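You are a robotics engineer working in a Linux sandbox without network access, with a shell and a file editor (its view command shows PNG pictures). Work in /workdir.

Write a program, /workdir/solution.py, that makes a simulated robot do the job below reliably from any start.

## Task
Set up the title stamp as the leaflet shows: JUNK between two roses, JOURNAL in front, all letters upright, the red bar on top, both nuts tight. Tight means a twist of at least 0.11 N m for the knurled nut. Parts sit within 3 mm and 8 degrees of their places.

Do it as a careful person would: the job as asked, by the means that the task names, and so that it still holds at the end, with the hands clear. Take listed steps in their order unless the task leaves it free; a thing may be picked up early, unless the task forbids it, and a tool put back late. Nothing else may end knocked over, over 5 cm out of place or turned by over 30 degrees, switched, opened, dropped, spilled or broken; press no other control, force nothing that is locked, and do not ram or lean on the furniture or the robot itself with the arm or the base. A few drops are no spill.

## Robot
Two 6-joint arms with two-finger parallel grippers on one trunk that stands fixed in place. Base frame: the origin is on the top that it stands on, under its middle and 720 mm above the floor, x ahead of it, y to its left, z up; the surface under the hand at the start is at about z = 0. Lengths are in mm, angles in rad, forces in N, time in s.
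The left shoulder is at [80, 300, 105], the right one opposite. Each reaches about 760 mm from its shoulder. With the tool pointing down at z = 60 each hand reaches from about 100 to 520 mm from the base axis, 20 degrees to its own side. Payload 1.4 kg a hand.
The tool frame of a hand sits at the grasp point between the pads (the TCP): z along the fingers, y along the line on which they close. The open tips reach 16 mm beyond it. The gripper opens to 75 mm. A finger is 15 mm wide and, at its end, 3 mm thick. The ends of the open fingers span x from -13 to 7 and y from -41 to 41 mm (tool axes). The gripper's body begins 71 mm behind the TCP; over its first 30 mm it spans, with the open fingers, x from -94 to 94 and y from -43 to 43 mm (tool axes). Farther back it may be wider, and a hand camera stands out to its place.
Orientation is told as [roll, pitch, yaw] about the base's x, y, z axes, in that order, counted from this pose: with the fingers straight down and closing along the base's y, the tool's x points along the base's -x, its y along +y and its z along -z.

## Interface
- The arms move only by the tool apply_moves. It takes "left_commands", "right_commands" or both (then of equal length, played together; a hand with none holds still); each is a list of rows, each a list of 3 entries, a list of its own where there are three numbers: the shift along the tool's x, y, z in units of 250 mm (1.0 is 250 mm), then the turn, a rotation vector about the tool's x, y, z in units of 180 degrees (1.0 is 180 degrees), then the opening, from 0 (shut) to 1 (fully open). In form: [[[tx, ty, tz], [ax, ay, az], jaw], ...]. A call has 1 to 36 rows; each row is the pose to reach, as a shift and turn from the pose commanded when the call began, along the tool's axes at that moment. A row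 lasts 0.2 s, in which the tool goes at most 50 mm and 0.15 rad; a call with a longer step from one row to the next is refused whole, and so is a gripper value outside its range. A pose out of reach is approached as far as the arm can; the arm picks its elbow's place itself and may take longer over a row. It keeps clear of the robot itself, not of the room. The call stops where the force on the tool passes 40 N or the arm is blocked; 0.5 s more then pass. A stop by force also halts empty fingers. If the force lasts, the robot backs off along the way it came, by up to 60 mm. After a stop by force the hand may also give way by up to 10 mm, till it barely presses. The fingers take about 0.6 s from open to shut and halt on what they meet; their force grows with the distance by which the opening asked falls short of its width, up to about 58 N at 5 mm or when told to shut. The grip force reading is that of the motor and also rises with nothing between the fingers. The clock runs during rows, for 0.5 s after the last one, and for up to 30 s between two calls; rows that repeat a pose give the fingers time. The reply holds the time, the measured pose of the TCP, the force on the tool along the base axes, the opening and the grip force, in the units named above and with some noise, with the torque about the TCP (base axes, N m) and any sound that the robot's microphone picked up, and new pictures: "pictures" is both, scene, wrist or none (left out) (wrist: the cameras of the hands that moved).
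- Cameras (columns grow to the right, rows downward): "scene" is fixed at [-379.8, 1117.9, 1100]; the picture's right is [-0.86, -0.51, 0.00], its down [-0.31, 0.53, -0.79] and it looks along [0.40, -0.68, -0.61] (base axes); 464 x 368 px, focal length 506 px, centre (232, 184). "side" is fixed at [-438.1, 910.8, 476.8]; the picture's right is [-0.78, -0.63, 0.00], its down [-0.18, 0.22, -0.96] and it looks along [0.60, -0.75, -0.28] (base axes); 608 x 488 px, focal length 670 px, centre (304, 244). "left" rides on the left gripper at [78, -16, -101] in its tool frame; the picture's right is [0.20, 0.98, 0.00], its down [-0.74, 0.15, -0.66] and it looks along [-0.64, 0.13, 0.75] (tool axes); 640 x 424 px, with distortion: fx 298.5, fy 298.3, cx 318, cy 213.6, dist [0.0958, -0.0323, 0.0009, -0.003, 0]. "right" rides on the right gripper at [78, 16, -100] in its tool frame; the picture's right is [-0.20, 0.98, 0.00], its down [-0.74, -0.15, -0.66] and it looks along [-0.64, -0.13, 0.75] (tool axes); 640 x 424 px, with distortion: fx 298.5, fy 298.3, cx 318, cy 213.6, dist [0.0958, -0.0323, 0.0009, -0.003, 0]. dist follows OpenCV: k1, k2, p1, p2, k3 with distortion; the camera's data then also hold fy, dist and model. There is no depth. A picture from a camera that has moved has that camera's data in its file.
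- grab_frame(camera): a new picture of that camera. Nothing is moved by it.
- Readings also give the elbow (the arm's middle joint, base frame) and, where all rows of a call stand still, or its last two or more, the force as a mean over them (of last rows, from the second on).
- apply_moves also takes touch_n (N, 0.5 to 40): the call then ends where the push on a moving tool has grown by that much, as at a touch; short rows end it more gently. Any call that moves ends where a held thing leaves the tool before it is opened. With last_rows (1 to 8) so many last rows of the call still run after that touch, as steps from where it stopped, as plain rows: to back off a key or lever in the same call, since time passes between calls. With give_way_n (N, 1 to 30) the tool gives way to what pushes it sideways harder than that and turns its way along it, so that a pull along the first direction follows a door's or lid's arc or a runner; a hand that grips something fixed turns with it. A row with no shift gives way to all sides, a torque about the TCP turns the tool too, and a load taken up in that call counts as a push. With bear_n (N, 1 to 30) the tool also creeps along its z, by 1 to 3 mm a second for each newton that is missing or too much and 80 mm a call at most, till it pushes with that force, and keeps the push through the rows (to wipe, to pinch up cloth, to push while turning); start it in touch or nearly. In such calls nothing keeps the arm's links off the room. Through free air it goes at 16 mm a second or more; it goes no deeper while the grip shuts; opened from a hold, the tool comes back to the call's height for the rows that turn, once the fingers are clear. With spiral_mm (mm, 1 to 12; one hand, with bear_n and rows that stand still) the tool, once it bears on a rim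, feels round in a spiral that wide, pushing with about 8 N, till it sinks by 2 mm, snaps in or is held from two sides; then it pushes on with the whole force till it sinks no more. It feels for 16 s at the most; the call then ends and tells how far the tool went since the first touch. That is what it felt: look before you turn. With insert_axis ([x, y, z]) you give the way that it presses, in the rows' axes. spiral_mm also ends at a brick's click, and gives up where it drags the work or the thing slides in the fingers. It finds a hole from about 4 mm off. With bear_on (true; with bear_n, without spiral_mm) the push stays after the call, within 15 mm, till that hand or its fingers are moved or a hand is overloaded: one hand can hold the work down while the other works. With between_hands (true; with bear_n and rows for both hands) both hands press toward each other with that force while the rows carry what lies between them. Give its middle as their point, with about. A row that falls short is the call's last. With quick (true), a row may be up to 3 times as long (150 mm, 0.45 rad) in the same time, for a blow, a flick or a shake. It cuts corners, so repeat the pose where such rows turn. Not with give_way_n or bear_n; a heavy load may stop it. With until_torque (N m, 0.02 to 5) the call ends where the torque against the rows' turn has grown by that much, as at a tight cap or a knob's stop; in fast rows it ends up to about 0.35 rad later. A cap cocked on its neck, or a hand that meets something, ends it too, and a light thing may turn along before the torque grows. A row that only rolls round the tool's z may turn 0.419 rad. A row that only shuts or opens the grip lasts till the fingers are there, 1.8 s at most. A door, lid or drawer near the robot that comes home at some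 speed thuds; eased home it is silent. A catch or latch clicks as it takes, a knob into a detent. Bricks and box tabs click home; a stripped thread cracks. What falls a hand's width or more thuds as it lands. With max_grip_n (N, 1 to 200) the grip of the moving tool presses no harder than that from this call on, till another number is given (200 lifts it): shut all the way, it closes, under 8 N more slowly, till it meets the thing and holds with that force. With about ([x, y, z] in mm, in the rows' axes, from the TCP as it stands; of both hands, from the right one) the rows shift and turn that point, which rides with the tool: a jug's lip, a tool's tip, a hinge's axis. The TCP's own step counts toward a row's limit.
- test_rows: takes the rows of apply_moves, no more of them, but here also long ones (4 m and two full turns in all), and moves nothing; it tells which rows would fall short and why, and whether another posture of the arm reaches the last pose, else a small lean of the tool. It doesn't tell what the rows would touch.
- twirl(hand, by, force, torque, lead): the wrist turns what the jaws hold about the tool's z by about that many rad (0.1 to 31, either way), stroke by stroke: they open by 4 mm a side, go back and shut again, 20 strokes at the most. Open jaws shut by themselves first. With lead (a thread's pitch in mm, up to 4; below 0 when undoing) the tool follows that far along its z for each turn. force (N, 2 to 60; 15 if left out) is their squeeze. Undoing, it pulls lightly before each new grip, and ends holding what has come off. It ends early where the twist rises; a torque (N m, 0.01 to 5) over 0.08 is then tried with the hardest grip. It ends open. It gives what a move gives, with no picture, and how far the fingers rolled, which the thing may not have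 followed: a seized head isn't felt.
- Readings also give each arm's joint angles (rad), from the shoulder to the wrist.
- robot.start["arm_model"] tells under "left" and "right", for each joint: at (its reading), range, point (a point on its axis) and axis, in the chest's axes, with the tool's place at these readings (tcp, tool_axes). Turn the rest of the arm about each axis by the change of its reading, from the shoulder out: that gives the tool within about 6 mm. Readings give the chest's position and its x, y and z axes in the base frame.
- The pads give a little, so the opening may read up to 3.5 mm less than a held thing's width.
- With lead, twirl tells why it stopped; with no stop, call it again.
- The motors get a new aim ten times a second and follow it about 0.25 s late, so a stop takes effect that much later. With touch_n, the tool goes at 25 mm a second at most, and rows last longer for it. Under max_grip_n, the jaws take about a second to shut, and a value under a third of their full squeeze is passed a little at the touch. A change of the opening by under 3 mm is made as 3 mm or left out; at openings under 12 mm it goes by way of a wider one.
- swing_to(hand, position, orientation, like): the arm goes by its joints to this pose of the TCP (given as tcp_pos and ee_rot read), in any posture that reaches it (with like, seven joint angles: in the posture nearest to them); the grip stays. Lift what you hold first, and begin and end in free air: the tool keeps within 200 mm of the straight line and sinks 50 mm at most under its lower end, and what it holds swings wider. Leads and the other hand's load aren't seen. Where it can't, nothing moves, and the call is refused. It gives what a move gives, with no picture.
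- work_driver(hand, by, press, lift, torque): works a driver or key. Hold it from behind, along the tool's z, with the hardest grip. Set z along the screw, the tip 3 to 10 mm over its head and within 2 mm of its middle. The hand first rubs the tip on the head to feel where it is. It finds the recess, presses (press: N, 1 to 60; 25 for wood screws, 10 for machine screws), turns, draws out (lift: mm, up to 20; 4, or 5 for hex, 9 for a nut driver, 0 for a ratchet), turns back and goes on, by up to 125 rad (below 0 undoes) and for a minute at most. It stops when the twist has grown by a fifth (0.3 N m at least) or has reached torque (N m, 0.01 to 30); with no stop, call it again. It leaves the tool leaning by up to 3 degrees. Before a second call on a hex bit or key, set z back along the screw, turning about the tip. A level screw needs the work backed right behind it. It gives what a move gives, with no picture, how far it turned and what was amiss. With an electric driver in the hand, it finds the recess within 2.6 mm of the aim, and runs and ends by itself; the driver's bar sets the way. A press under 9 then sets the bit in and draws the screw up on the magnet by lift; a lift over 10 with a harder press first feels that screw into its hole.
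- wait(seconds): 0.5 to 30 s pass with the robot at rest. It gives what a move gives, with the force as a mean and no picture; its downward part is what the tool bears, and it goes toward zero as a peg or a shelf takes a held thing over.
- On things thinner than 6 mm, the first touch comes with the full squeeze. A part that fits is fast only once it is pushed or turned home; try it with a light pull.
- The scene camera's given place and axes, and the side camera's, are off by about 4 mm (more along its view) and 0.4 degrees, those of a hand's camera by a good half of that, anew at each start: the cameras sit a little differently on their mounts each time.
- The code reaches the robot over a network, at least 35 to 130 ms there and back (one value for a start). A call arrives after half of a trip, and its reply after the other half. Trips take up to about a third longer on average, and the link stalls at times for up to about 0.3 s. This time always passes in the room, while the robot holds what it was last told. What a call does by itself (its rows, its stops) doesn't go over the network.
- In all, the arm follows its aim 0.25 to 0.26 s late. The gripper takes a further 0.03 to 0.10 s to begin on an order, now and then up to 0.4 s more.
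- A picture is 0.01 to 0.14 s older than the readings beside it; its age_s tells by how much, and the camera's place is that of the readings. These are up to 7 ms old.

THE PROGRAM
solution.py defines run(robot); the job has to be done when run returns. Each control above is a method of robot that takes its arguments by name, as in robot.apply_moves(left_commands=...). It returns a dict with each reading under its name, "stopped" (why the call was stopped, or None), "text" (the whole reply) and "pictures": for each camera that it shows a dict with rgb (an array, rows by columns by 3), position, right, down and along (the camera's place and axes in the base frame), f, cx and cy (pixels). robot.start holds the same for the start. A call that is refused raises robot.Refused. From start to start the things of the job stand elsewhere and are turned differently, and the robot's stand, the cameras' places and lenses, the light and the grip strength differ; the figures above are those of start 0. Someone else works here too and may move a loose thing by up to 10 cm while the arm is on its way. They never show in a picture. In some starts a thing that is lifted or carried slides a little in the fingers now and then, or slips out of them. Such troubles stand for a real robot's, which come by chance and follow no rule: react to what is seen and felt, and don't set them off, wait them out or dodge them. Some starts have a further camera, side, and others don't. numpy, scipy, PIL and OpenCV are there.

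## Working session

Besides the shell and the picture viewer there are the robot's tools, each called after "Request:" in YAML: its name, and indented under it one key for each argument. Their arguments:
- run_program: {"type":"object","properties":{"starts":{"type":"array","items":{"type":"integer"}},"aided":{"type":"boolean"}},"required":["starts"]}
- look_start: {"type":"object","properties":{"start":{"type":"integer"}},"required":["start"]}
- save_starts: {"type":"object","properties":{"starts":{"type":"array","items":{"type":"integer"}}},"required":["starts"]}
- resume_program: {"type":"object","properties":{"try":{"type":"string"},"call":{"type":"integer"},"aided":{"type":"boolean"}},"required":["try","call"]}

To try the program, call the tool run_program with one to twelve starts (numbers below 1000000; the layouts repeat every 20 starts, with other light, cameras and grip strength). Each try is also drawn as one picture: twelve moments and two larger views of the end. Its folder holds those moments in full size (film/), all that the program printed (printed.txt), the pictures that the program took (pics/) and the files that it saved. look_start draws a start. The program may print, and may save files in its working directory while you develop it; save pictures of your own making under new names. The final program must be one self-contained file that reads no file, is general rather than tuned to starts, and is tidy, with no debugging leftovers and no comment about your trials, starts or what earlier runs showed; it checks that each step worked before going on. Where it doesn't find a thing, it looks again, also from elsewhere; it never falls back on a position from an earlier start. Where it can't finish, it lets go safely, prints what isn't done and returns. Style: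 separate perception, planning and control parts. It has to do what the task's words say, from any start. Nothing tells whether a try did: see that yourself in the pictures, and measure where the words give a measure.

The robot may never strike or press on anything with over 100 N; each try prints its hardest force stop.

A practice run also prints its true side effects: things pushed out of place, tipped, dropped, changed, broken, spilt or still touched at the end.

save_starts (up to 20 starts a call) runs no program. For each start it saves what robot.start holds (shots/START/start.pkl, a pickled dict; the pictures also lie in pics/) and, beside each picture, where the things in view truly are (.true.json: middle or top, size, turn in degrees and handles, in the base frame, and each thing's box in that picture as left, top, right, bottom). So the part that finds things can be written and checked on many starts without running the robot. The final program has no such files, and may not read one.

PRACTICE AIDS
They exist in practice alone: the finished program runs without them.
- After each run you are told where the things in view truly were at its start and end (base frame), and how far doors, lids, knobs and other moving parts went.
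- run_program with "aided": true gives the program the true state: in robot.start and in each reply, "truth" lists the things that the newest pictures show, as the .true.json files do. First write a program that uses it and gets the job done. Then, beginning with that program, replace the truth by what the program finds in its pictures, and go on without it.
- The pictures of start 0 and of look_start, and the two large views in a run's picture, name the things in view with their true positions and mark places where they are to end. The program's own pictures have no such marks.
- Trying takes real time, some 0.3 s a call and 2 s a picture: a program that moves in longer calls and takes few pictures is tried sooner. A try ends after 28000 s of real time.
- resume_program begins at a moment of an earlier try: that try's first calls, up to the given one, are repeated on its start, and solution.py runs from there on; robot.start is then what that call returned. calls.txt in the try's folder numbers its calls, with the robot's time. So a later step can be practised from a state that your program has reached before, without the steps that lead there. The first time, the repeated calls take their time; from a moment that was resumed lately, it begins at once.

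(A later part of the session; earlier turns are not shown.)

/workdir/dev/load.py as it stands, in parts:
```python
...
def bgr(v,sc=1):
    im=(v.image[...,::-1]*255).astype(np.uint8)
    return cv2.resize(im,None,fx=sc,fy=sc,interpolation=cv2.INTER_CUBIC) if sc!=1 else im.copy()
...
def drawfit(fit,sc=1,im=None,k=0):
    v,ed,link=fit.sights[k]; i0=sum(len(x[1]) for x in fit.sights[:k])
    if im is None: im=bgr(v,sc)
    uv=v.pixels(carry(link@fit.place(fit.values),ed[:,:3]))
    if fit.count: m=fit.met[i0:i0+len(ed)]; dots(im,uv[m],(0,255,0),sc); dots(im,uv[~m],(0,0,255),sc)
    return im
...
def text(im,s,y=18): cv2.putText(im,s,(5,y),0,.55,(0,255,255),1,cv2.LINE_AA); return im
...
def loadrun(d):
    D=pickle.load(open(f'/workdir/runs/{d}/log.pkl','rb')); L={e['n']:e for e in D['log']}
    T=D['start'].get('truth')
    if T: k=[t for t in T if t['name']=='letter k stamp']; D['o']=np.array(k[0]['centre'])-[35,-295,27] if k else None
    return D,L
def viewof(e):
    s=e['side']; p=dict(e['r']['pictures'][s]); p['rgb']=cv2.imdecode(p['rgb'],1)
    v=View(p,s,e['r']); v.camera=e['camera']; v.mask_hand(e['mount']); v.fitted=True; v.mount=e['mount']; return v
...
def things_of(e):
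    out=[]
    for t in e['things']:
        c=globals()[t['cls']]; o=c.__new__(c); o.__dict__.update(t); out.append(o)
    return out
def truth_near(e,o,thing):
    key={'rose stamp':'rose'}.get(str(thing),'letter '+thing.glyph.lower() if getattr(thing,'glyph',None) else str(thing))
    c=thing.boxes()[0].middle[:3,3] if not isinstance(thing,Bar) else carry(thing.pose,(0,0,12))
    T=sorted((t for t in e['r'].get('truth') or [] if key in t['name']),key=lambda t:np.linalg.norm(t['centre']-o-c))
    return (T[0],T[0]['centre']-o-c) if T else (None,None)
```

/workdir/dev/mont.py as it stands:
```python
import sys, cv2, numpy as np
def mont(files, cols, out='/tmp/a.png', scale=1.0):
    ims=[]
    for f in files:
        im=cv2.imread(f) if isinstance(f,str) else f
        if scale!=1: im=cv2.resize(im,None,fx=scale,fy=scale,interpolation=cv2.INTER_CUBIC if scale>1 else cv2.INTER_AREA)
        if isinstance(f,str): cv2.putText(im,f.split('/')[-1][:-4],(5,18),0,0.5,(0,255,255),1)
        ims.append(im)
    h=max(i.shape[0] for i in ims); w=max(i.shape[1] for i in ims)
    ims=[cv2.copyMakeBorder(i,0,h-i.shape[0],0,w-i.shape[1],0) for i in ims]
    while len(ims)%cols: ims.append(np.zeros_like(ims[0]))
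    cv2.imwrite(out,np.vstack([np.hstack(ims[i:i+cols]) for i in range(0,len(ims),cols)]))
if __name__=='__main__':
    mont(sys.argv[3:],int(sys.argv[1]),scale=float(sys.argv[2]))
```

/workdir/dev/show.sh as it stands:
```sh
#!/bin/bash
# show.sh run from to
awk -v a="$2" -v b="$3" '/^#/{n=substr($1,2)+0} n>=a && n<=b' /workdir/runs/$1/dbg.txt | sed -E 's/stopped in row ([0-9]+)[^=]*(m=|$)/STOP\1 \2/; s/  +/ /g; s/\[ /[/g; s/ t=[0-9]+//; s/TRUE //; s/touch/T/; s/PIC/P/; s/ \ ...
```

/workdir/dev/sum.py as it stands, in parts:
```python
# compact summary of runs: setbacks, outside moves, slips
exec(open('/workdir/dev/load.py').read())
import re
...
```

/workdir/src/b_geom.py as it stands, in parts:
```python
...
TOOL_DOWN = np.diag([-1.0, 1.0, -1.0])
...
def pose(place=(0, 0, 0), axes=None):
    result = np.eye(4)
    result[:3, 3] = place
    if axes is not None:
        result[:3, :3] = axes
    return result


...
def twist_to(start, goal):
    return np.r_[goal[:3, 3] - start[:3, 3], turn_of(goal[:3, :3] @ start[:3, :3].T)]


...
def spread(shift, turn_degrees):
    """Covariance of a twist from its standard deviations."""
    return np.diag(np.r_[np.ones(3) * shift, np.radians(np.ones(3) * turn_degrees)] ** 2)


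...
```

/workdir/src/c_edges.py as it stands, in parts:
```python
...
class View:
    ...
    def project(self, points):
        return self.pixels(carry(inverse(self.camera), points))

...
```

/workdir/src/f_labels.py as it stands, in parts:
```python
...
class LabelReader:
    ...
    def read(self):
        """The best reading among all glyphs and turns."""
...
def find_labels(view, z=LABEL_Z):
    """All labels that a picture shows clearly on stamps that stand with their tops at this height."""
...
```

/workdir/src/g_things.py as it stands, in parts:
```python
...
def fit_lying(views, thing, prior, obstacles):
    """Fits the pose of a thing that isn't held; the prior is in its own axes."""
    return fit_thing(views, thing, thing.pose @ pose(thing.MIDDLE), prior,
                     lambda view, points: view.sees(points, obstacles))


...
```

```bash
cd /workdir; cat src/f_labels.py; python3 dev/sum.py 020_start{3,6,7,9,10,12,13,14,15,17,18,19} | cut -c1-150
```

```text
# ======================================================================================
# Perception: the labels
# ======================================================================================

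def arc(x, y, width, height, start, end):
    angles = np.radians(np.linspace(start, end, 14))
    return list(zip(x + width * np.cos(angles), y + height * np.sin(angles)))


# The strokes of each letter on its label, to the right and upward from the middle.
STROKES = {
    "A": [[(-4.2, -5), (0, 6), (4.2, -5)], [(-2.3, -1.1), (2.3, -1.1)]],
    "E": [[(3.2, 4.6), (-2.8, 4.6), (-2.8, -3.4), (3.3, -3.4)], [(-2.8, 0.6), (2.8, 0.6)]],
    "J": [[(-0.4, 4.6), (2.1, 4.6)] + arc(-0.25, -1.3, 2.35, 2.2, 0, -160)],
    "K": [[(-3.1, 6), (-3.1, -5)], [(-2.5, -0.4), (3.7, 6)], [(-0.7, 1.1), (4.5, -5)]],
    "L": [[(-2.4, 6), (-2.4, -3.4), (3.1, -3.4)]],
    "M": [[(-3.9, -5), (-3.9, 5.3), (-3.2, 5.3), (0, -4.2), (3.2, 5.3), (3.9, 5.3), (3.9, -5)]],
    "N": [[(-3.2, -5), (-3.2, 5.3), (-2.7, 5.3), (2.7, -4.2), (3.2, -4.2), (3.2, 6)]],
    "O": [arc(0, 0.55, 3.7, 4.0, 0, 180) + arc(0, 0.55, 3.7, 4.0, 180, 360)],
    "R": [[(-3.2, -5), (-3.2, 4.6)] + arc(1.0, 2.4, 2.2, 2.2, 90, -90) + [(-3.2, 0.2)], [(0.7, 0.2), (4, -5)]],
    "S": [arc(0, 2.6, 2.8, 2.1, 20, 255) + arc(0, -1.5, 3.0, 2.1, 75, -165)],
    "U": [[(-3.15, 6)] + arc(0, -0.8, 3.15, 2.7, 180, 360) + [(3.15, 6)]],
}
LABEL_STEPS = np.linspace(6.25, -6.25, 26)
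LABEL_GRID = np.stack(np.broadcast_arrays(LABEL_STEPS[:, None], LABEL_STEPS, 0.0), -1).reshape(-1, 3)
SMOOTH = np.linalg.qr(np.float32([LABEL_GRID[:, 0] ** i * LABEL_GRID[:, 1] ** j
                                  for i in range(3) for j in range(3 - i)]).T)[0]


def draw_label(glyph):
    """A label as it reads upright, with a white margin of 4 mm, at two pixels to the mm."""
    scale, size = 16, 336
    canvas = np.full((size, size, 3), 255, np.uint8)

    def pixel(x, y):
        return round(size / 2 - 0.5 + scale * x), round(size / 2 - 0.5 - scale * y)

    if glyph == "*":
        pink, pale = (225, 130, 165), (240, 195, 215)
        discs = [(x, y, 2.8, pink) for x, y in ((2.9, 0), (-2.9, 0), (0, 2.9), (0, -2.9))]
        for x, y, radius, colour in discs + [(0, 0, 3.5, pale), (0, 0, 2.2, pink), (0, 0, 1.0, pale)]:
            cv2.circle(canvas, pixel(x, y), round(radius * scale), colour, -1)
    else:
        strokes = [np.array([pixel(*point) for point in stroke]) for stroke in STROKES[glyph]]
        cv2.polylines(canvas, strokes, False, (70, 66, 60), round(1.8 * scale))
        canvas[:pixel(0, 5.4)[1]] = canvas[pixel(0, -4.3)[1]:] = 255
        cv2.rectangle(canvas, pixel(-5, -5.3), pixel(5, -6.3), (190, 80, 75), -1)
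    blurred = cv2.GaussianBlur(np.float32(canvas / 255), (0, 0), 0.4 * scale)
    return cv2.resize(blurred, (size // 8,) * 2, interpolation=cv2.INTER_AREA)


def ink(colours, cell):
    """How much darker than the paper round it each pixel is, and how red, whatever the shading."""
    grey = colours @ np.float32((0.3, 0.5, 0.2)) + 0.01
    disc = cv2.getStructuringElement(cv2.MORPH_ELLIPSE, (int(3.5 / cell) | 1,) * 2)
    paper = cv2.morphologyEx(grey, cv2.MORPH_CLOSE, disc)
    return np.stack([paper - grey, 0.7 * (colours[..., 0] - 1.05 * colours[..., 1])], -1) / paper[..., None]


def label_features(patches):
    """Patches of ink on LABEL_GRID as unit vectors without their smooth part; faint ones come out shorter."""
    layers = np.swapaxes(patches, 1, 2).reshape(-1, len(SMOOTH))
    vectors = (layers - layers @ SMOOTH @ SMOOTH.T).reshape(len(patches), -1)
    return vectors / np.maximum(np.linalg.norm(vectors, axis=1, keepdims=True), 0.25)


def label_templates(glyph):
    """The label's features at each quarter turn that looks different."""
    upright = ink(draw_label(glyph), 0.5)[8:-8, 8:-8]
    return label_features(np.array([np.rot90(upright, quarter).reshape(-1, 2)
                                    for quarter in range(1 if glyph == "*" else 4)]))


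TEMPLATES = {glyph: label_templates(glyph) for glyph in [*STROKES, "*"]}


class Label:
    """A label as read in one picture. The x axis of its pose points to the letter's top."""

    def __init__(self, view, glyph, place, score):
        self.glyph, self.pose, self.score, self.margin = glyph, place, score, 0.0
        paper = np.percentile(sample(view.image, view.project(carry(place, LABEL_GRID))), 80, axis=0)
        strip = [[(x, y, 0) for y in np.linspace(-4, 4, 9)] for x in (-5.4, -5.8, -6.2)]
        red, green, blue = (sample(view.image, view.project(carry(place, strip))).mean(1) / (paper + 1e-3)).T
        self.underline = (red - green - 1.5 * np.abs(green - blue)).max()

    def merit(self):
        """The match, with a bonus for a red line under a letter that reads the same upside down."""
        return self.score + (self.glyph in "NOS") * np.clip(2 * self.underline, -0.05, 0.05)

    def is_clear(self):
        return self.score > (0.7 if self.glyph == "*" else 0.8) and self.margin > 0.06


class LabelReader:
    """Reads a label that lies in the plane of the pose `guess`, within `span` of its origin."""
    CELL = 0.25

    def __init__(self, view, guess, span):
        self.view, self.guess, self.shifts = view, guess, np.arange(-span, span + 0.1)
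        self.half = int((span + 12) / self.CELL)
        steps = np.arange(-self.half, self.half + 1) * self.CELL
        plane = carry(guess, np.stack(np.broadcast_arrays(steps, steps[:, None], 0.0), -1))
        self.ink = ink(cv2.GaussianBlur(sample(view.image, view.project(plane)), (0, 0), 0.8), self.CELL)

    def _search(self, middle, shifts, turns, templates):
        """For each template, the best of these places round the middle, and its score."""
        trials = middle + np.array(list(itertools.product(shifts, shifts, turns)))
        cos, sin = np.cos(trials[:, 2:]), np.sin(trials[:, 2:])
        x, y = LABEL_GRID[:, 0], LABEL_GRID[:, 1]
        pixels = np.stack([trials[:, :1] + cos * x - sin * y, trials[:, 1:2] + sin * x + cos * y], -1)
        scores = label_features(sample(self.ink, pixels / self.CELL + self.half)) @ templates.T
        return trials[scores.argmax(0)], scores.max(0)

    def _refine(self, glyph, quarter, place):
        for shift, turn in ((0.6, 0.12), (0.3, 0.06), (0.15, 0.03), (0.07, 0.015)):
            (place,), (score,) = self._search(place, (-shift, 0, shift), (-turn, 0, turn), TEMPLATES[glyph][[quarter]])
        return Label(self.view, glyph, self.guess @ level_pose(*place[:2], 0, place[2] + quarter * np.pi / 2), score)

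    def is_washed_out(self):
        """Whether glare has turned the place plain white."""
        colours = sample(self.view.image, self.view.project(carry(self.guess, LABEL_GRID)))
        return np.percentile(colours.mean(1), 25) > 0.8

    def follow(self, glyph):
        """The best match of a label that is known to stand about upright."""
        (place,), _ = self._search(0, self.shifts, np.radians([-12, 0, 12]), TEMPLATES[glyph][:1])
        return self._refine(glyph, 0, place)

    def read(self):
        """The best reading among all glyphs and turns."""
        names = [(glyph, quarter) for glyph, turns in TEMPLATES.items() for quarter in range(len(turns))]
        places, scores = self._search(0, self.shifts, np.radians(np.arange(-30, 46, 15)),
                                      np.concatenate(list(TEMPLATES.values())))
        entries = np.argsort(-scores)[:3 if scores.max() > 0.55 else 1]
        best, *others = sorted((self._refine(*names[i], places[i]) for i in entries), key=lambda label: -label.merit())
        rivals = [other for other in others if other.glyph != best.glyph or other.pose[:3, 0] @ best.pose[:3, 0] < 0.7]
        if rivals:
            best.margin = best.merit() - rivals[0].merit()
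        return best


def plan_view(view, z, reach, cell=1.0):
    """The picture laid onto a level plane of the kit frame: its points, colours and which are seen."""
    eye = view.camera[:3, 3]
    xs = np.arange(max(eye[0] - reach, MAT_X[0] - 90), min(eye[0] + reach, MAT_X[1] + 10), cell)
    ys = np.arange(eye[1] - reach, eye[1] + reach, cell)
    points = np.stack(np.broadcast_arrays(xs[:, None], ys, float(z)), -1)
    pixels = view.project(points)
    seen = view.shows(pixels) & (np.linalg.norm(points[..., :2] - eye[:2], axis=-1) < reach)
    return points, sample(view.image, pixels), seen


def find_labels(view, z=LABEL_Z):
    """All labels that a picture shows clearly on stamps that stand with their tops at this height."""
    points, colours, seen = plan_view(view, z, 1.3 * (view.camera[2, 3] - z))
    whole = cv2.erode(seen.astype(np.uint8), np.ones((13, 13)), borderValue=0) > 0
    pale = colours.min(2)
    paper = cv2.morphologyEx(pale, cv2.MORPH_CLOSE, np.ones((5, 5)))
    likeness = cv2.blur(paper - pale, (11, 11)) * cv2.blur(paper, (13, 13)) ** 2 * whole
    likeness = cv2.GaussianBlur(likeness, (0, 0), 1.0)
    peaks = np.argwhere((likeness == cv2.dilate(likeness, np.ones((13, 13)))) & whole)
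    labels = []
    for row, column in sorted(peaks.tolist(), key=lambda peak: -likeness[tuple(peak)])[:18]:
        label = LabelReader(view, pose(points[row, column]), 4).read()
        if label.is_clear() and view.sees(carry(label.pose, LABEL_GRID[::5])).mean() > 0.95:
            labels.append(label)
    return labels


== 020_start3 END wall 1082 cpu 47
  #87 SLID stamp N by(tool) [-1.1 -0.3 -1.9] tilt 0 z74 w13.2
== 020_start6 END wall 1009 cpu 41
== 020_start7 END wall 944 cpu 39
  #20 SLID rose stamp by(tool) [ 0.3 -0.3  3.1] tilt 1 z104 w13.2
== 020_start9 END wall 933 cpu 39
  #242 SETBACK the hand can't get at the stamp A
== 020_start10 END wall 958 cpu 40
== 020_start12 END wall 1204 cpu 61
== 020_start13 END wall 1034 cpu 42
== 020_start14 END wall 1216 cpu 57
  #1118 SETBACK the pressure bar slipped out
  #1124 NOTE found pressure bar at [143.8   0.5  32.6] tilt 0 missing 1>0 TRUE d=[ 0.2 -0.5 -0.1] tilt 0 vs 0
== 020_start15 END wall 1070 cpu 43
== 020_start17 END wall 809 cpu 42
  #367 SETBACK the hand can't get at the knurled nut
== 020_start18 END wall 860 cpu 37
== 020_start19 END wall 1528 cpu 391
  #361 SETBACK it wasn't found
  #457 SETBACK stopped in row 2 (left hand): the force on the tool passed its limit at 52 N (the readings are from af
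  #553 NOTE found rose stamp at [ 35.2 294.8  27. ] tilt 0 missing 0>0 TRUE d=[-0.2  0.2  0. ] tilt 0 vs 0
  #562 SETBACK the hand can't get at the rose stamp
  #576 SETBACK the rose stamp isn't where it was
  #819 Traceback (most recent call last):
```

```bash
cd /workdir; dev/show.sh 020_start19 1 20 150; grep -n "^==" runs/020_start19/dbg.txt | cut -c1-150; dev/show.sh 020_start19 450 460 260; dev/show.sh 020_start17 358 385 170
```

```text
#1 l P(nofit) [270.6 108.8 147.9] y=-18 [-0.2 0.] F=[-0.4,0.7,0.3] w=0.0 
#2 l [-69.7 374.9 135.5] y=0 [0.3 0.4] F=[1.5,0.4,0.8] w=0.0 
#3 r P(nofit) [268.5 -110. 149.3] y=17 [0.3 -0.1] F=[0.2,-0.3,-0.6] w=0.0 
#5 r P [-10.2 -271.3 131.8] y=-0 [-0.2 -0.3] F=[-1.3,0.1,-1.2] w=0.0 
#6 r P [-3.1 -169.7 130.2] y=0 [-0.2 0.2] F=[-2.6,-1.1,-0.2] w=0.0 
#7 r P [99. -130.3 131.1] y=0 [0. -0.6] F=[-3.6,-2.2,-1.0] w=0.0 
#8 r P [100.7 -1. 130.7] y=0 [5.5 -6.3] F=[-1.6,-0.9,1.0] w=0.0 
#9 r [-43.8 -299. 142.2] y=3 [0.4 -0.] F=[-0.2,0.4,-1.5] w=0.0 
#10 l P [102.2 129.5 131.7] y=-0 [-0.3 -0.4] F=[-3.4,3.0,-1.5] w=0.0 
#11 l P [2. 166.9 128.3] y=-0 [0.2 0.6] F=[3.2,-0.5,1.7] w=0.0 
#12 l P [-1.9 267.1 130.5] y=1 [-0.1 0.2] F=[1.7,0.0,1.1] w=0.0 
== rose stamp right [-24.9 -194.8 48.] -> [21. 47.5 48.] tilt 0>0 slant 0>0 w14+16 cost 1.6 holder [0. 0. 0.] wall 26
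#13 l [-67.7 375.5 141.] y=0 [0.1 -0.1] F=[1.3,0.1,1.4] w=0.0 
#14 r P [-27.8 -198.7 79.8] y=90 [0. -0.5] F=[0.5,-0.8,1.5] w=30.0 
#15 r T P [-26.2 -198.7 54.] y=90 [0.2 -0.] F=[0.0,0.4,0.6] w=30.0 
#16 r T P [-24.9 -199.2 53.5] y=90 [-0.2 0.1] F=[0.1,-1.1,0.3] w=30.0 
#17 r P [-23.9 -200.2 52.5] y=90 [-0.2 0.1] F=[1.5,0.5,0.5] w=13.2 
#18 r P [-23.2 -201.1 100.4] y=90 [-0.5 0.1] F=[0.6,0.2,-1.9] w=13.2 m=[-22.8 -195.6 53.9] d=[-0. -0.4 0.1] tilt 1 vs 0
#19 r P [23.6 43.3 105.5] y=90 [-0.1 0.3] F=[0.2,1.1,0.9] w=13.2 m=[23.7 48.7 59.] d=[-0.7 0.2 0.] tilt 1 vs 0
#20 r P [20. 41.4 98.8] y=90 [0.2 0.8] F=[2.2,3.7,0.7] w=13.2 m=[19.8 46.3 52.1] d=[0.1 -0.6 -0.1] tilt 1 vs 1
12:== rose stamp right [ -24.9 -194.8   48. ] -> [21.  47.5 48. ] tilt 0>0 slant 0>0 w14+16 cost 1.6 holder [0. 0. 0.] wall 26
30:== stamp J right [ -25.  -244.7   48. ] -> [20.8 28.5 48. ] tilt 0>0 slant 8>8 w14+16 cost 3.2 holder [-0.1 -0.   0.2] wall 64
42:== stamp U left [ 35.1 145.   48. ] -> [-70.  30.  48.] tilt 0>0 slant 0>0 w14+16 cost 7.9 holder [-0.2 -0.   0.2] wall 94
55:== stamp U left [-70.  30.  48.] -> [20.7  9.5 48. ] tilt 0>0 slant 0>0 w14+16 cost 5.6 holder [-0.3 -0.1  0.1] wall 116
73:== stamp N left [-25.1 195.   48. ] -> [20.7 -9.7 48. ] tilt 0>0 slant 0>0 w14+16 cost 2.0 holder [-0.3 -0.1 -0.1] wall 151
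89:== stamp K right [  35.1 -295.2   48. ] -> [ 20.7 -28.8  48. ] tilt 0>0 slant 0>0 w14+16 cost 3.0 holder [-0.2 -0.2 -0.2] wall 184
454:== rose stamp left [ 35.2 294.8  48. ] -> [ 20.7 -47.6  48. ] tilt 0>0 slant 8>8 w14+16 cost 4.1 holder [-0.3 -0.1  0.1] wall 1048
467:== rose stamp left [ 35.3 294.7  48. ] -> [ 20.7 -47.6  48. ] tilt 0>0 slant 8>8 w14+16 cost 4.1 holder [-0.3 -0.1  0.1] wall 1061
480:== rose stamp left [ 35.7 301.9  48. ] -> [ 20.7 -47.6  48. ] tilt 0>0 slant 8>8 w14+16 cost 4.1 holder [-0.3 -0.1  0.1] wall 1085
#450 r P(nofit) [147.6 -593.7 83.] y=84 [-2.1 1.4] F=[-3.6,4.0,-2.1] w=0.0 {'right hand out of reach,approached as far as the arm can': 'row 3 (row 3: joint 6 at its end (1 is at the shoulder); short by 11.0 mm and 0.017 rad)'} REACH
#452 r [131. -625.7 79.4] y=79 [-1.7 0.9] F=[3.5,-3.2,-0.2] w=0.0 STOP3 
#453 l P [227.5 158.2 103.3] y=-93 [1.4 -8.4] F=[-5.5,2.0,-4.4] w=0.0 {'left hand out of reach,approached as far as the arm can': 'row 7 (row 7: joint 4 at its end (1 is at the shoulder); short by 5.0 mm and 0.017 rad)','stops so far': '1,the hardest at 42 N'}
#454 l P [262.1 200.6 92.1] y=-83 [1.7 -12.9] F=[-33.3,2.2,-0.1] w=0.0 {'left hand out of reach,approached as far as the arm can': 'row 2 (row 2: joint 4 at its end (1 is at the shoulder); short by 23.0 mm and 0.052 rad)','stops so far': '1,the hardest at 42 N
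#457 l P [264.4 200. 97.] y=-77 [1.7 -14.2] F=[-14.7,3.9,0.9] w=0.0 STOP2 
SETBACK STOP2 
#458 l [259. 199.9 96.6] y=-77 [0.7 -14.2] F=[-7.2,0.7,2.0] w=7.2 {'stops so far': '2,the hardest at 52 N'} 
#459 l P [266. 197.7 105.] y=-77 [2.5 -15.4] F=[-26.3,6.8,2.9] w=6.4 {'stops so far': '2,the hardest at 52 N'} 
#460 l [-59.7 386.6 143.4] y=-3 [0.8 -0.2] F=[1.9,0.8,1.6] w=8.0 {'stops so far': '2,the hardest at 52 N'} 
#358 l P [0.2 81.6 98.6] y=49 [0.2 0.2] F=[-0.4,-1.2,-1.2] w=33.6 
== knurled nut right [105. -155.9 17.] -> [-0.2 -81.7 70.5] tilt 0>0 slant 0>0 w24+14 cost 2.2 holder [-0.3 0.3 0.1] wall 722
#359 l [-53. 271.8 141.8] y=0 [-0.1 0.] F=[1.3,-0.9,-0.5] w=33.6 
#360 r P [109.1 -162.3 57.3] y=29 [-0.8 -0.9] F=[-1.1,0.5,0.7] w=38.1 
#361 r P [107.3 -161.6 50.2] y=30 [-0.3 -0.2] F=[0.0,0.6,1.2] w=38.1 
#362 r P [106.5 -159.5 48.] y=30 [-0.2 0.3] F=[-2.5,-1.8,-0.3] w=38.1 
#363 r P [103.8 -159.2 48.1] y=30 [0.2 0.2] F=[2.3,1.8,0.0] w=38.1 
#364 r T P [103.4 -159.6 29.5] y=30 [0.2 -0.] F=[0.1,0.2,1.4] w=38.1 
#365 r T P [104.5 -159.8 24.8] y=30 [0.2 -0.] F=[-0.6,-0.1,1.3] w=38.1 
#366 r T P [105.1 -160.2 24.1] y=30 [0.2 0.] F=[-3.0,-0.8,0.4] w=38.1 
#367 r T P [105.6 -160.5 24.3] y=30 [-0. -0.] F=[-2.0,-0.9,-0.5] w=38.1 
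SETBACK the hand can't get at the knurled nut
#368 r [107.4 -159.9 24.9] y=30 [-0. -0.2] F=[-1.9,-1.2,-0.4] w=46.2 
#369 r P [109.3 -166.6 99.4] y=30 [-0.6 -0.8] F=[-1.0,0.2,-0.6] w=46.2 
== knurled nut right [104.9 -155.9 17.] -> [-0.2 -81.7 70.5] tilt 0>0 slant 0>0 w24+14 cost 2.2 holder [-0.3 0.3 0.1] wall 736
#370 r P [109.7 -164.6 54.] y=30 [-0.7 -0.7] F=[0.3,1.2,2.2] w=38.1 
#371 r P [107.2 -159.8 49.8] y=30 [-0.7 -0.2] F=[-2.9,-1.5,-1.1] w=38.1 
#372 r P [104.2 -159. 48.1] y=30 [0. 0.3] F=[1.6,1.1,0.6] w=38.1 
#373 r T P [105.7 -158.5 28.] y=30 [0.1 0.1] F=[0.3,0.1,1.5] w=38.1 
#374 r T P [104.7 -159.8 23.3] y=30 [0.2 0.3] F=[-2.4,-0.8,-0.7] w=38.1 
#375 r T P [105. -159.6 23.3] y=30 [0.2 0.1] F=[2.1,1.3,-0.1] w=38.1 
#376 r T P [104.2 -160.5 24.2] y=30 [0.1 -0.1] F=[1.9,2.0,0.3] w=38.1 
SETBACK the hand can't get at the knurled nut
#377 r [105.5 -160.8 24.1] y=30 [0.1 -0.2] F=[2.3,1.1,-1.1] w=46.2 
#378 r P [108. -168.8 102.2] y=30 [-0.6 -0.7] F=[3.3,2.2,0.8] w=46.2 
== knurled nut right [104.9 -155.9 17.] -> [-0.2 -81.7 70.5] tilt 0>0 slant 0>0 w24+14 cost 2.2 holder [-0.3 0.3 0.1] wall 748
#379 r P [109. -166.5 54.7] y=30 [-0.9 -0.6] F=[2.0,-0.2,1.2] w=38.1 
#380 r P [105.6 -161.1 48.6] y=30 [-0.4 0.2] F=[0.1,0.1,0.0] w=38.1 
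#381 r P [104.9 -160.2 48.4] y=30 [-0.1 0.2] F=[3.0,1.1,0.6] w=38.1 
#382 r P [104. -159.7 49.2] y=30 [0.2 0.1] F=[0.7,-0.1,-1.3] w=38.1 
#383 r P [104.6 -159.6 50.2] y=30 [0.2 -0.1] F=[1.4,1.4,-1.1] w=38.1 
#384 r T P [105.2 -160. 27.1] y=30 [0.2 -0.4] F=[-0.6,1.3,0.4] w=38.1 
#385 r T P [105.9 -159.8 24.5] y=30 [0.2 0.] F=[-0.5,0.8,0.6] w=38.1 
```

```bash
cd /workdir; cat > /tmp/f1.py <<'E'
exec(open('/workdir/dev/load.py').read())
D,L=loadrun('020_start19'); ims=[]
for n in (10,11,12):
    v=viewof(L[n]); im=bgr(v)
    for l in find_labels(v): u=v.project(l.pose[None,:3,3])[0]; cv2.putText(im,l.glyph,(int(u[0]),int(u[1])-15),0,.6,(0,255,0),2)
    ims.append(text(im,str(n)))
D,L=loadrun('020_start17')
for n in (360,365,367):
    v=viewof(L[n]); im=bgr(v)
    t=min((t for t in things_of(L[n]) if isinstance(t,Nut)),key=lambda t:t.pose[1,3])
    fit=fit_lying([v],t,spread((2,2,.01),.01),[]); print(n,t.pose[:3,3],fit.pose[:3,3],fit.count,fit.support,truth_near(L[n],D['o'],t)[1])
    ims.append(text(drawfit(fit),str(n)))
mont(ims,3,0.8)
E
python3 /tmp/f1.py; dev/show.sh 020_start19 104 455 120 | awk 'NR%9==0 || /nofit|SETB|NOTE/' | head -70
```

```text
360 [ 104.98 -155.91   17.  ] [ 104.87 -155.87   17.  ] 49 0.7101449275362319 [ 0.02 -0.09  0.5 ]
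365 [ 105.06 -155.78   17.  ] [ 105.11 -155.86   17.  ] 46 0.6666666666666666 [-0.06 -0.22  0.5 ]
367 [ 104.88 -155.91   17.01] [ 104.88 -155.94   17.01] 55 0.7971014492753623 [ 0.12 -0.09  0.49]
#112 l T P [20.9 14.6 71.7] y=-90 [-0. 0.4] F=[1.5,-1.9,0.1] w=13.2 m=[20.8 11.2 25.1] d=[0.1 -0.1 -0.1] tilt 0 vs 0
#120 l P [-27.2 193.9 53.4] y=0 [-0.1 0.3] F=[-0.3,0.2,0.2] w=13.2 
#129 l T P [21.4 -7.7 72.5] y=-90 [0. 0.2] F=[0.6,-1.6,1.5] w=13.2 m=[21.4 -10.3 25.1] d=[0.6 0.3 -0.1] tilt 0 vs 0
#137 r P [35.3 -299.3 103.7] y=91 [0.1 0.1] F=[-0.3,-0.7,-1.4] w=13.2 m=[35.2 -294.5 56.9] d=[-0.2 -0.5 0.1] tilt 1 vs 0
#146 r P [48.6 -5.3 132.8] y=48 [-0.4 -5.6] F=[3.4,3.4,2.3] w=0.0 
#155 l [-65.5 370.9 140.9] y=0 [0.3 -0.1] F=[0.8,0.0,0.1] w=0.0 
#164 r P [123.9 -43. 138.1] y=-26 [5.8 -2.7] F=[-3.3,-0.9,-1.4] w=0.0 
#173 r P [168. -43.3 142.2] y=158 [0.2 7.5] F=[-1.8,-0.8,-1.3] w=0.0 {'right hand out of reach,approached as far as the 
#182 l [98.3 122.4 130.9] y=-148 [0.7 0.1] F=[-1.3,1.0,-1.4] w=0.0 {'left hand out of reach,approached as far as the arm
#191 l P [58.3 187.8 133.8] y=-58 [-0.4 -0.8] F=[0.5,0.4,0.4] w=0.0 
#200 l P [54.7 27.6 140.9] y=-135 [3. -2.6] F=[-2.1,3.5,-1.0] w=0.0 
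#216 r [24.7 -310.1 126.6] y=122 [-1.4 1.1] F=[-1.0,0.1,-1.3] w=0.0 {'right hand out of reach,approached as far as the a
#230 r P [40.1 -361.6 122.8] y=110 [-1.7 0.6] F=[-2.1,0.8,-0.6] w=0.0 {'right hand out of reach,approached as far as the
#242 r P [56.3 -411.3 121.8] y=101 [-1.5 0.2] F=[-2.6,1.4,-1.7] w=0.0 {'right hand out of reach,approached as far as the
#245 l P(nofit) [-185.8 71.1 153.3] y=152 [-0.5 -7.4] F=[0.0,-1.9,-0.1] w=0.0 {'left hand out of reach,approached as far
#249 l P(nofit) [-299.4 -68.2 146.7] y=-148 [0.1 -3.7] F=[1.9,4.0,-1.2] w=0.0 {'left hand out of reach,approached as far
#251 l [-243.7 -31.4 141.3] y=-175 [0.9 -4.9] F=[-2.9,-7.0,2.0] w=0.0 {'left hand out of reach,approached as far as the 
#260 l P(nofit) [-244.1 -34.8 140.4] y=-176 [1.2 -5.] F=[-2.1,-5.4,1.3] w=0.0 {'left hand out of reach,approached as far
#262 l P [-197.8 -86.9 139.4] y=-149 [-0.4 -3.7] F=[0.2,2.9,-0.7] w=0.0 {'left hand out of reach,approached as far as th
#271 r [162.5 -484.9 113.1] y=96 [-0.4 -0.] F=[-3.4,2.2,-1.6] w=0.0 {'right hand out of reach,approached as far as the a
#281 r [164.2 -481.4 112.5] y=97 [-0. -0.1] F=[-2.5,1.7,-1.2] w=0.0 {'right hand out of reach,approached as far as the a
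#300 r [207.9 -500.7 107.5] y=97 [-0.9 0.8] F=[-0.6,0.0,-0.7] w=0.0 {'right hand out of reach,approached as far as the a
#309 l [59.7 48.4 118.5] y=-168 [1.7 -4.] F=[2.7,-2.3,0.7] w=0.0 {'left hand out of reach,approached as far as the arm c
#321 l P [160.6 177.3 122.4] y=-144 [0.4 -2.4] F=[0.0,0.8,-0.3] w=0.0 {'left hand out of reach,approached as far as the 
#331 r P [191.6 -551.4 103.4] y=91 [-2.3 1.5] F=[-3.4,2.4,-2.2] w=0.0 {'right hand out of reach,approached as far as the
#341 l [286.2 317.1 141.9] y=-109 [10.1 -3.1] F=[-7.0,-0.6,-5.4] w=0.0 {'left hand out of reach,approached as far as the
#361 l P [259.5 366.9 133.5] y=-57 [6.3 -8.6] F=[-1.9,-0.3,-1.7] w=0.0 {'left hand out of reach,approached as far as the
SETBACK it wasn't found
#369 r P [54.3 -473.1 95.7] y=82 [-1.9 0.8] F=[2.2,-1.3,1.7] w=0.0 
#378 l P [207.9 126.6 131.4] y=-145 [7.4 -6.2] F=[4.9,-1.2,1.3] w=0.0 
#387 r P [126.2 -559.8 98.8] y=86 [-1.8 1.9] F=[-3.2,2.3,-1.2] w=0.0 {'right hand out of reach,approached as far as the 
#396 l [55.5 -83.8 138.2] y=-161 [9.5 -7.8] F=[-3.1,5.1,-3.3] w=0.0 {'left hand out of reach,approached as far as the ar
#405 r P [46.7 -422.1 79.8] y=76 [-3. -3.6] F=[2.9,-1.3,0.5] w=0.0 
#409 r P(nofit) [113.3 -606. 85.3] y=79 [-1.8 -0.3] F=[-3.5,2.2,-1.1] w=0.0 {'right hand out of reach,approached as far 
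#410 r P(nofit) [119.1 -608.5 84.3] y=80 [-1.8 -0.3] F=[-3.4,2.6,-0.7] w=0.0 {'right hand out of reach,approached as far
#414 l P [87.1 9.2 113.] y=-167 [-0.5 -7.5] F=[-0.4,1.2,-1.3] w=0.0 {'left hand out of reach,approached as far as the ar
#420 r P(nofit) [125. -621.4 80.4] y=79 [-0.7 -0.6] F=[-2.9,2.2,0.6] w=0.0 
#423 r P(nofit) [128.5 -612. 82.5] y=80 [-1.9 0.2] F=[-3.1,3.1,-0.9] w=0.0 {'right hand out of reach,approached as far a
#432 r P(nofit) [87.1 -629.2 80.3] y=68 [-0.7 -2.5] F=[10.8,9.9,3.4] w=0.0 
#435 r P(nofit) [139.9 -619.7 78.8] y=80 [-2. 0.7] F=[-4.2,3.4,-1.6] w=0.0 {'right hand out of reach,approached as far a
#444 r [146.2 -623.1 75.5] y=80 [-0.7 0.4] F=[1.0,-0.6,1.7] w=0.0 {'right hand out of reach,approached as far as the arm
#445 r P(nofit) [109.4 -625.1 76.3] y=77 [-1.5 0.6] F=[5.0,-3.3,1.3] w=0.0 
#450 r P(nofit) [147.6 -593.7 83.] y=84 [-2.1 1.4] F=[-3.6,4.0,-2.1] w=0.0 {'right hand out of reach,approached as far aTraceback (most recent call last):
  File "/tmp/f1.py", line 13, in <module>
    mont(ims,3,0.8)
    ~~~~^^^^^^^^^^^
  File "/workdir/dev/mont.py", line 12, in mont
    cv2.imwrite(out,np.vstack([np.hstack(ims[i:i+cols]) for i in range(0,len(ims),cols)]))
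    ~~~~~~~~~~~^^^^^^^^^^^^^^^^^^^^^^^^^^^^^^^^^^^^^^^^^^^^^^^^^^^^^^^^^^^^^^^^^^^^^^^^^^^
cv2.error: OpenCV(4.12.0) :-1: error: (-5:Bad argument) in function 'imwrite'
> Overload resolution failed:
>  - Expected 'filename' to be a str or path-like object
>  - Expected 'filename' to be a str or path-like object
```

```bash
cd /workdir; cat > /tmp/f2.py <<'E'
exec(open('/workdir/dev/load.py').read())
def rd(e):
    s=e['side']; r=e['r']; return pose(r[s+'_tcp_pos'],Rotation.from_euler('xyz',r[s+'_ee_rot']).as_matrix()@TOOL_DOWN)
d=sys.argv[1]; D,L=loadrun(d); k=0
for n,e in L.items():
    if 'command' not in e or not int(sys.argv[2])<=n<=int(sys.argv[3]): continue
    t=twist_to(rd(e),e['command']); key=[v for q,v in e['r'].items() if 'out of reach' in q]
    if key or len(sys.argv)>4: print(n,e['side'][0],t[:3].round(1),np.degrees(t[3:]).round(1),e['tool'][:3,3].round(0),len(e['kw'].get(e['side']+'_commands',[])),str(key)[:200])
E
python3 /tmp/f2.py 020_start19 144 176 1 | head -40; python3 /tmp/f2.py 020_start17 1 1000; python3 /tmp/f2.py 020_start17 358 368 1;  sed -i 's/mont(ims,3,0.8)/mont(ims,3)/' /tmp/f1.py; cat dev/mont.py
```

```text
144 r [-0.9 -1.1 -1.6] [0.1 0.4 0.2] [ 22. -31.  76.] 3 []
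145 r [-0.5 -1.4 -2.7] [-0.2 -0.  -0.2] [ 44.   3. 132.] 15 []
146 r [-1.2  0.8 -2.5] [0.2 0.1 0.5] [ 49.  -5. 133.] 10 []
147 r [-0.4  1.  -2.5] [-0.1 -0.2  0.6] [ 50.  -6. 132.] 10 []
148 r [-0.3  0.8 -2.2] [ 0.4 -0.1 -0. ] [ 46. -43. 132.] 19 []
149 r [-0.5  0.2 -3.5] [-0.2  0.1  0.4] [ 47. -49. 133.] 10 []
150 r [ 0.2  0.2 -2.3] [0.1 0.1 0.5] [ 49. -50. 132.] 10 []
151 r [-0.5  2.3 -2.6] [0.1 0.4 0.2] [ -42. -301.  143.] 15 []
152 l [-1.5  2.6  1.5] [ 0.3  0.1 -0.5] [ 54.  47. 129.] 16 []
153 l [-2.   0.4 -0.1] [0.4 0.3 0.2] [ 48.  47. 129.] 10 []
154 l [-0.5  0.4  0.8] [-0.3 -0.3  0.3] [ 46.  44. 129.] 10 []
155 l [-2.6  1.7 -1. ] [-0.2  0.2 -0.5] [-66. 371. 141.] 10 []
156 r [-0.5  0.5 -3.4] [-0.1  0.2  0. ] [-29. -45. 133.] 8 []
157 r [-1.  -0.7 -3.7] [-0.2  0.3  0.5] [-28. -47. 133.] 10 []
158 r [-0.1 -0.4 -2.3] [ 0.3 -0.1  0.3] [-25. -49. 132.] 10 []
159 r [-1.2 -0.4 -1.6] [ 0.2  0.4 -0.2] [ -41. -299.  142.] 17 []
160 l [-0.9  2.7 -0.6] [ 0.3  0.1 -0.5] [-20.  46. 131.] 18 []
161 l [-0.5  0.6  1.4] [-0.2  0.1  0.5] [-27.  48. 128.] 10 []
162 l [ 0.  -0.1 -0.2] [ 0.  -0.   0.5] [-30.  45. 130.] 10 []
163 l [-2.8  1.   0.5] [-0.2  0.2 -0. ] [-65. 372. 139.] 9 []
164 r [-3.2 -0.1 -6.3] [-0.3  0.2 -0. ] [124. -43. 138.] 9 []
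165 r [-0.7  1.1 -2.5] [ 0.1 -0.1  0.5] [122. -50. 131.] 10 []
166 r [ 0.4 -0.1 -2. ] [-0.1 -0.2  0.5] [124. -50. 132.] 10 []
167 r [ 0.3 85.4 -2.9] [  12.3    7.  -100. ] [123. -36. 135.] 17 ['row 3 (row 3: joint 4 at its end (1 is at the shoulder); short by 6.0 mm and 0.105 rad)']
168 r [-16.8  76.4  -5.6] [ 14.1   1.6 -61.7] [138. -32. 136.] 18 ['row 4 (row 4: joint 4 at its end (1 is at the shoulder); short by 8.0 mm and 0.14 rad)']
169 r [-45.4  80.9 -12.1] [ 15.9   0.3 -49. ] [168. -37. 142.] 10 ['row 7 (row 7: joint 4, 6 at its end (1 is at the shoulder); short by 5.0 mm and 0.122 rad)']
170 r [-82.7 -57.4  -8.8] [   3.3    0.1 -124.6] [170. -35. 144.] 22 ['row 1 (row 1: joint 4, 6 at its end (1 is at the shoulder); short by 18.0 mm and 0.14 rad)']
171 r [-126.3  -86.9  -12.5] [ -6.6   5.4 176.1] [173. -40. 143.] 10 ['row 2 (row 2: joint 4 at its end (1 is at the shoulder); short by 6.0 mm and 0.122 rad)']
172 r [-11.1  -7.2  -0.2] [  1.1  -0.5 -23.9] [169. -43. 142.] 20 ['row 2 (row 2: joint 6 at its end (1 is at the shoulder); short by 8.0 mm and 0.175 rad)']
173 r [-124.   -88.9  -11.6] [   6.6    0.3 -127.1] [168. -43. 142.] 19 ['row 1 (row 1: joint 6 at its end (1 is at the shoulder); short by 6.0 mm and 0.14 rad)']
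174 r [-106.8  -84.1   -9.7] [  4.4   4.  -57.1] [168. -42. 142.] 22 ['row 1 (row 1: joint 6 at its end (1 is at the shoulder); short by 7.0 mm and 0.14 rad)']
175 r [-120.8  -78.1  -11.6] [  4.6   4.1 -57.4] [167. -57. 142.] 2 []
176 r [-160.4 -200.2   -5.2] [   5.     1.2 -120.9] [166. -33. 147.] 22 ['row 2 (row 2: joint 6 at its end (1 is at the shoulder); short by 18.0 mm and 0.157 rad)']
358 l [-0.5  0.1  2.1] [0.1 0.  0.2] [ 0. 82. 99.] 2 []
359 l [-1.8  2.3 -1.8] [ 0.  -0.  -0.2] [-53. 272. 142.] 8 []
360 r [-4.8  7.1 -6.2] [0.5 0.9 0.7] [ 109. -162.   57.] 10 []
361 r [-6.3  8.5 -5.1] [0.6 1.2 0.5] [ 107. -162.   50.] 2 []
362 r [-7.2  8.6 -2.8] [0.9 1.  0.4] [ 107. -159.   48.] 2 []
363 r [-5.4  8.3 -1.4] [0.8 0.8 0.1] [ 104. -159.   48.] 2 []
364 r [-4.4  9.3 -5.3] [0.8 0.8 0. ] [ 103. -160.   30.] 2 []
365 r [-3.8  9.5 -4.4] [0.7 0.7 0.1] [ 104. -160.   25.] 2 []
366 r [-4.3  9.1 -4. ] [0.5 0.7 0.1] [ 105. -160.   24.] 2 []
367 r [-4.3  8.6 -3.5] [0.7 0.7 0. ] [ 106. -161.   24.] 2 []
368 r [-5.6  8.3 -3.7] [0.5 0.9 0.2] [ 107. -160.   25.] 2 []
import sys, cv2, numpy as np
def mont(files, cols, out='/tmp/a.png', scale=1.0):
    ims=[]
    for f in files:
        im=cv2.imread(f) if isinstance(f,str) else f
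        if scale!=1: im=cv2.resize(im,None,fx=scale,fy=scale,interpolation=cv2.INTER_CUBIC if scale>1 else cv2.INTER_AREA)
        if isinstance(f,str): cv2.putText(im,f.split('/')[-1][:-4],(5,18),0,0.5,(0,255,255),1)
        ims.append(im)
    h=max(i.shape[0] for i in ims); w=max(i.shape[1] for i in ims)
    ims=[cv2.copyMakeBorder(i,0,h-i.shape[0],0,w-i.shape[1],0) for i in ims]
    while len(ims)%cols: ims.append(np.zeros_like(ims[0]))
    cv2.imwrite(out,np.vstack([np.hstack(ims[i:i+cols]) for i in range(0,len(ims),cols)]))
if __name__=='__main__':
    mont(sys.argv[3:],int(sys.argv[1]),scale=float(sys.argv[2]))
```

```bash
cd /workdir; python3 /tmp/f2.py 020_start17 1 360 1 | grep " r " | awk 'NR%6==0' | cut -c1-70| head -20; python3 - <<'E'
exec(open('/workdir/dev/load.py').read())
D,L=loadrun('020_start19'); e=L[167]
print(e['r']['text'][:1500])
for r in e['kw']['right_commands']: print((np.array(r[0])*250).round(0),(np.array(r[1])*180).round(0))
print(L[166]['r']['right_joint angles'], D['start']['arm_model']['right']['range'])
E
grep -c "REACH" runs/020_start*/dbg.txt
```

```text
28 r [0.4 2.8 0.6] [ 0.3 -0.1  0.2] [ -27. -258.   78.] 14 []
34 r [0.3 1.3 3.7] [ 0.2 -0.3 -0.3] [ 22.  21. 103.] 2 []
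69 r [1.1 0.6 0.8] [-0.5 -0.2  0.2] [ -25. -297.   52.] 2 []
75 r [-0.6  0.2  0.2] [ 0.1  0.3 -0.1] [-72. -61.  52.] 2 []
113 r [1.2 1.2 0.7] [-0.1  0.6 -0.1] [  34. -300.   54.] 1 []
119 r [-1.9 -0.3 -1.2] [0.2 0.6 0.3] [ 21. -34.  54.] 2 []
125 r [-0.3 -0.9  2.7] [-0.   0.8 -0.3] [ -29. -195.  101.] 5 []
131 r [-2.9 -0.1  1.7] [ 0.2  0.5 -0.1] [ 22. -53.  73.] 2 []
193 r [-0.6  0.6 -1. ] [0.1 0.3 0.2] [  34. -151.   81.] 14 []
199 r [-0.9  1.6  3. ] [ 0.6  0.7 -0. ] [-22.  -7.  74.] 2 []
205 r [ 0.3  3.5 -1.9] [0.5 0.8 0.2] [ -65. -374.  142.] 14 []
237 r [-1.2  4.9 -1.7] [0.5 0.9 0.3] [  34. -202.   52.] 2 []
243 r [-4.3  3.9 -1.7] [0.6 1.1 0.4] [-21. -64.  53.] 2 []
time: 257.3
left_tcp_pos: [209.0, 357.8, 141.8]
left_ee_rot: [0.028, -0.079, 0.001]
left_wrist_force: [-0.7, 0.6, -0.5]
left_torque: [-0.01, -0.03, 0.02]
left_width: 0.0
left_grasp_force: 20.1
left_joint angles: [-0.288, -0.342, 0.0, 2.03, 1.37, 1.576, -0.286]
left_elbow: [-6.0, 279.9, 353.8]
right_tcp_pos: [398.0, -59.8, 134.2]
right_ee_rot: [-0.039, -0.054, 1.414]
right_wrist_force: [-3.5, -3.7, -1.3]
right_torque: [0.03, -0.03, 0.04]
right_width: 0.0
right_grasp_force: 1.4
right_joint angles: [0.686, 0.686, 0.0, 0.855, 1.534, 1.564, -0.728]
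right_elbow: [205.0, -181.1, 309.0]
right hand out of reach, approached as far as the arm can: row 3 (row 3: joint 4 at its end (1 is at the shoulder); short by 6.0 mm and 0.105 rad)
right joints allow a turn about the tool's z of: [0.0, -1.222]
chest position: [0.1, -0.1, 105.0]
chest axes: [[1.0, 0.0, 0.0], [0.0, 1.0, 0.0], [0.0, 0.0, 1.0]]
[-7.  1. -2.] [-1.  0.  8.]
[-13.   0.  -2.] [-1.  1. 15.]
[-20.  -0.  -1.] [-2.  1. 22.]
[-26.  -1.  -1.] [-2.  1. 30.]
[-32.  -2.  -1.] [-3.  1. 37.]
[-36.  -4.   3.] [-3.  1. 44.]
[-42.  -5.   3.] [-3.  1. 51.]
[-48.  -6.   4.] [-4.  0. 58.]
[-54.  -6.   4.] [-4. -0. 66.]
[-59.  -7.   5.] [-4. -1. 73.]
[-65.  -8.   5.] [-4. -2. 80.]
[-71.  -9.   6.] [-4. -2. 88.]
[-77.  -9.   6.] [-3. -3. 95.]
[-87. -10.   3.] [ -4.  -4. 103.]
[-93. -11.   3.] [ -3.  -5. 110.]
[-98. -11.   4.] [ -3.  -7. 117.]
[-98. -11.   4.] [ -3.  -7. 117.]
[0.677, 0.565, 0.0, 1.063, 1.429, 1.564, -1.012] [[-2.58309, 3.01942], [-1.53589, 2.05949], [0.0, 0.0], [0.03491, 3.05433], [-1.53589, 1.53589], [0.03491, 3.10669], [-2.05949, 2.05949]]
runs/020_start10/dbg.txt:0
runs/020_start12/dbg.txt:0
runs/020_start13/dbg.txt:0
runs/020_start14/dbg.txt:0
runs/020_start15/dbg.txt:0
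runs/020_start17/dbg.txt:0
runs/020_start18/dbg.txt:0
runs/020_start19/dbg.txt:305
runs/020_start3/dbg.txt:0
runs/020_start6/dbg.txt:0
runs/020_start7/dbg.txt:0
runs/020_start9/dbg.txt:0
```

```bash
cd /workdir; python3 /tmp/f1.py >/dev/null
```

```text
(no output)
```

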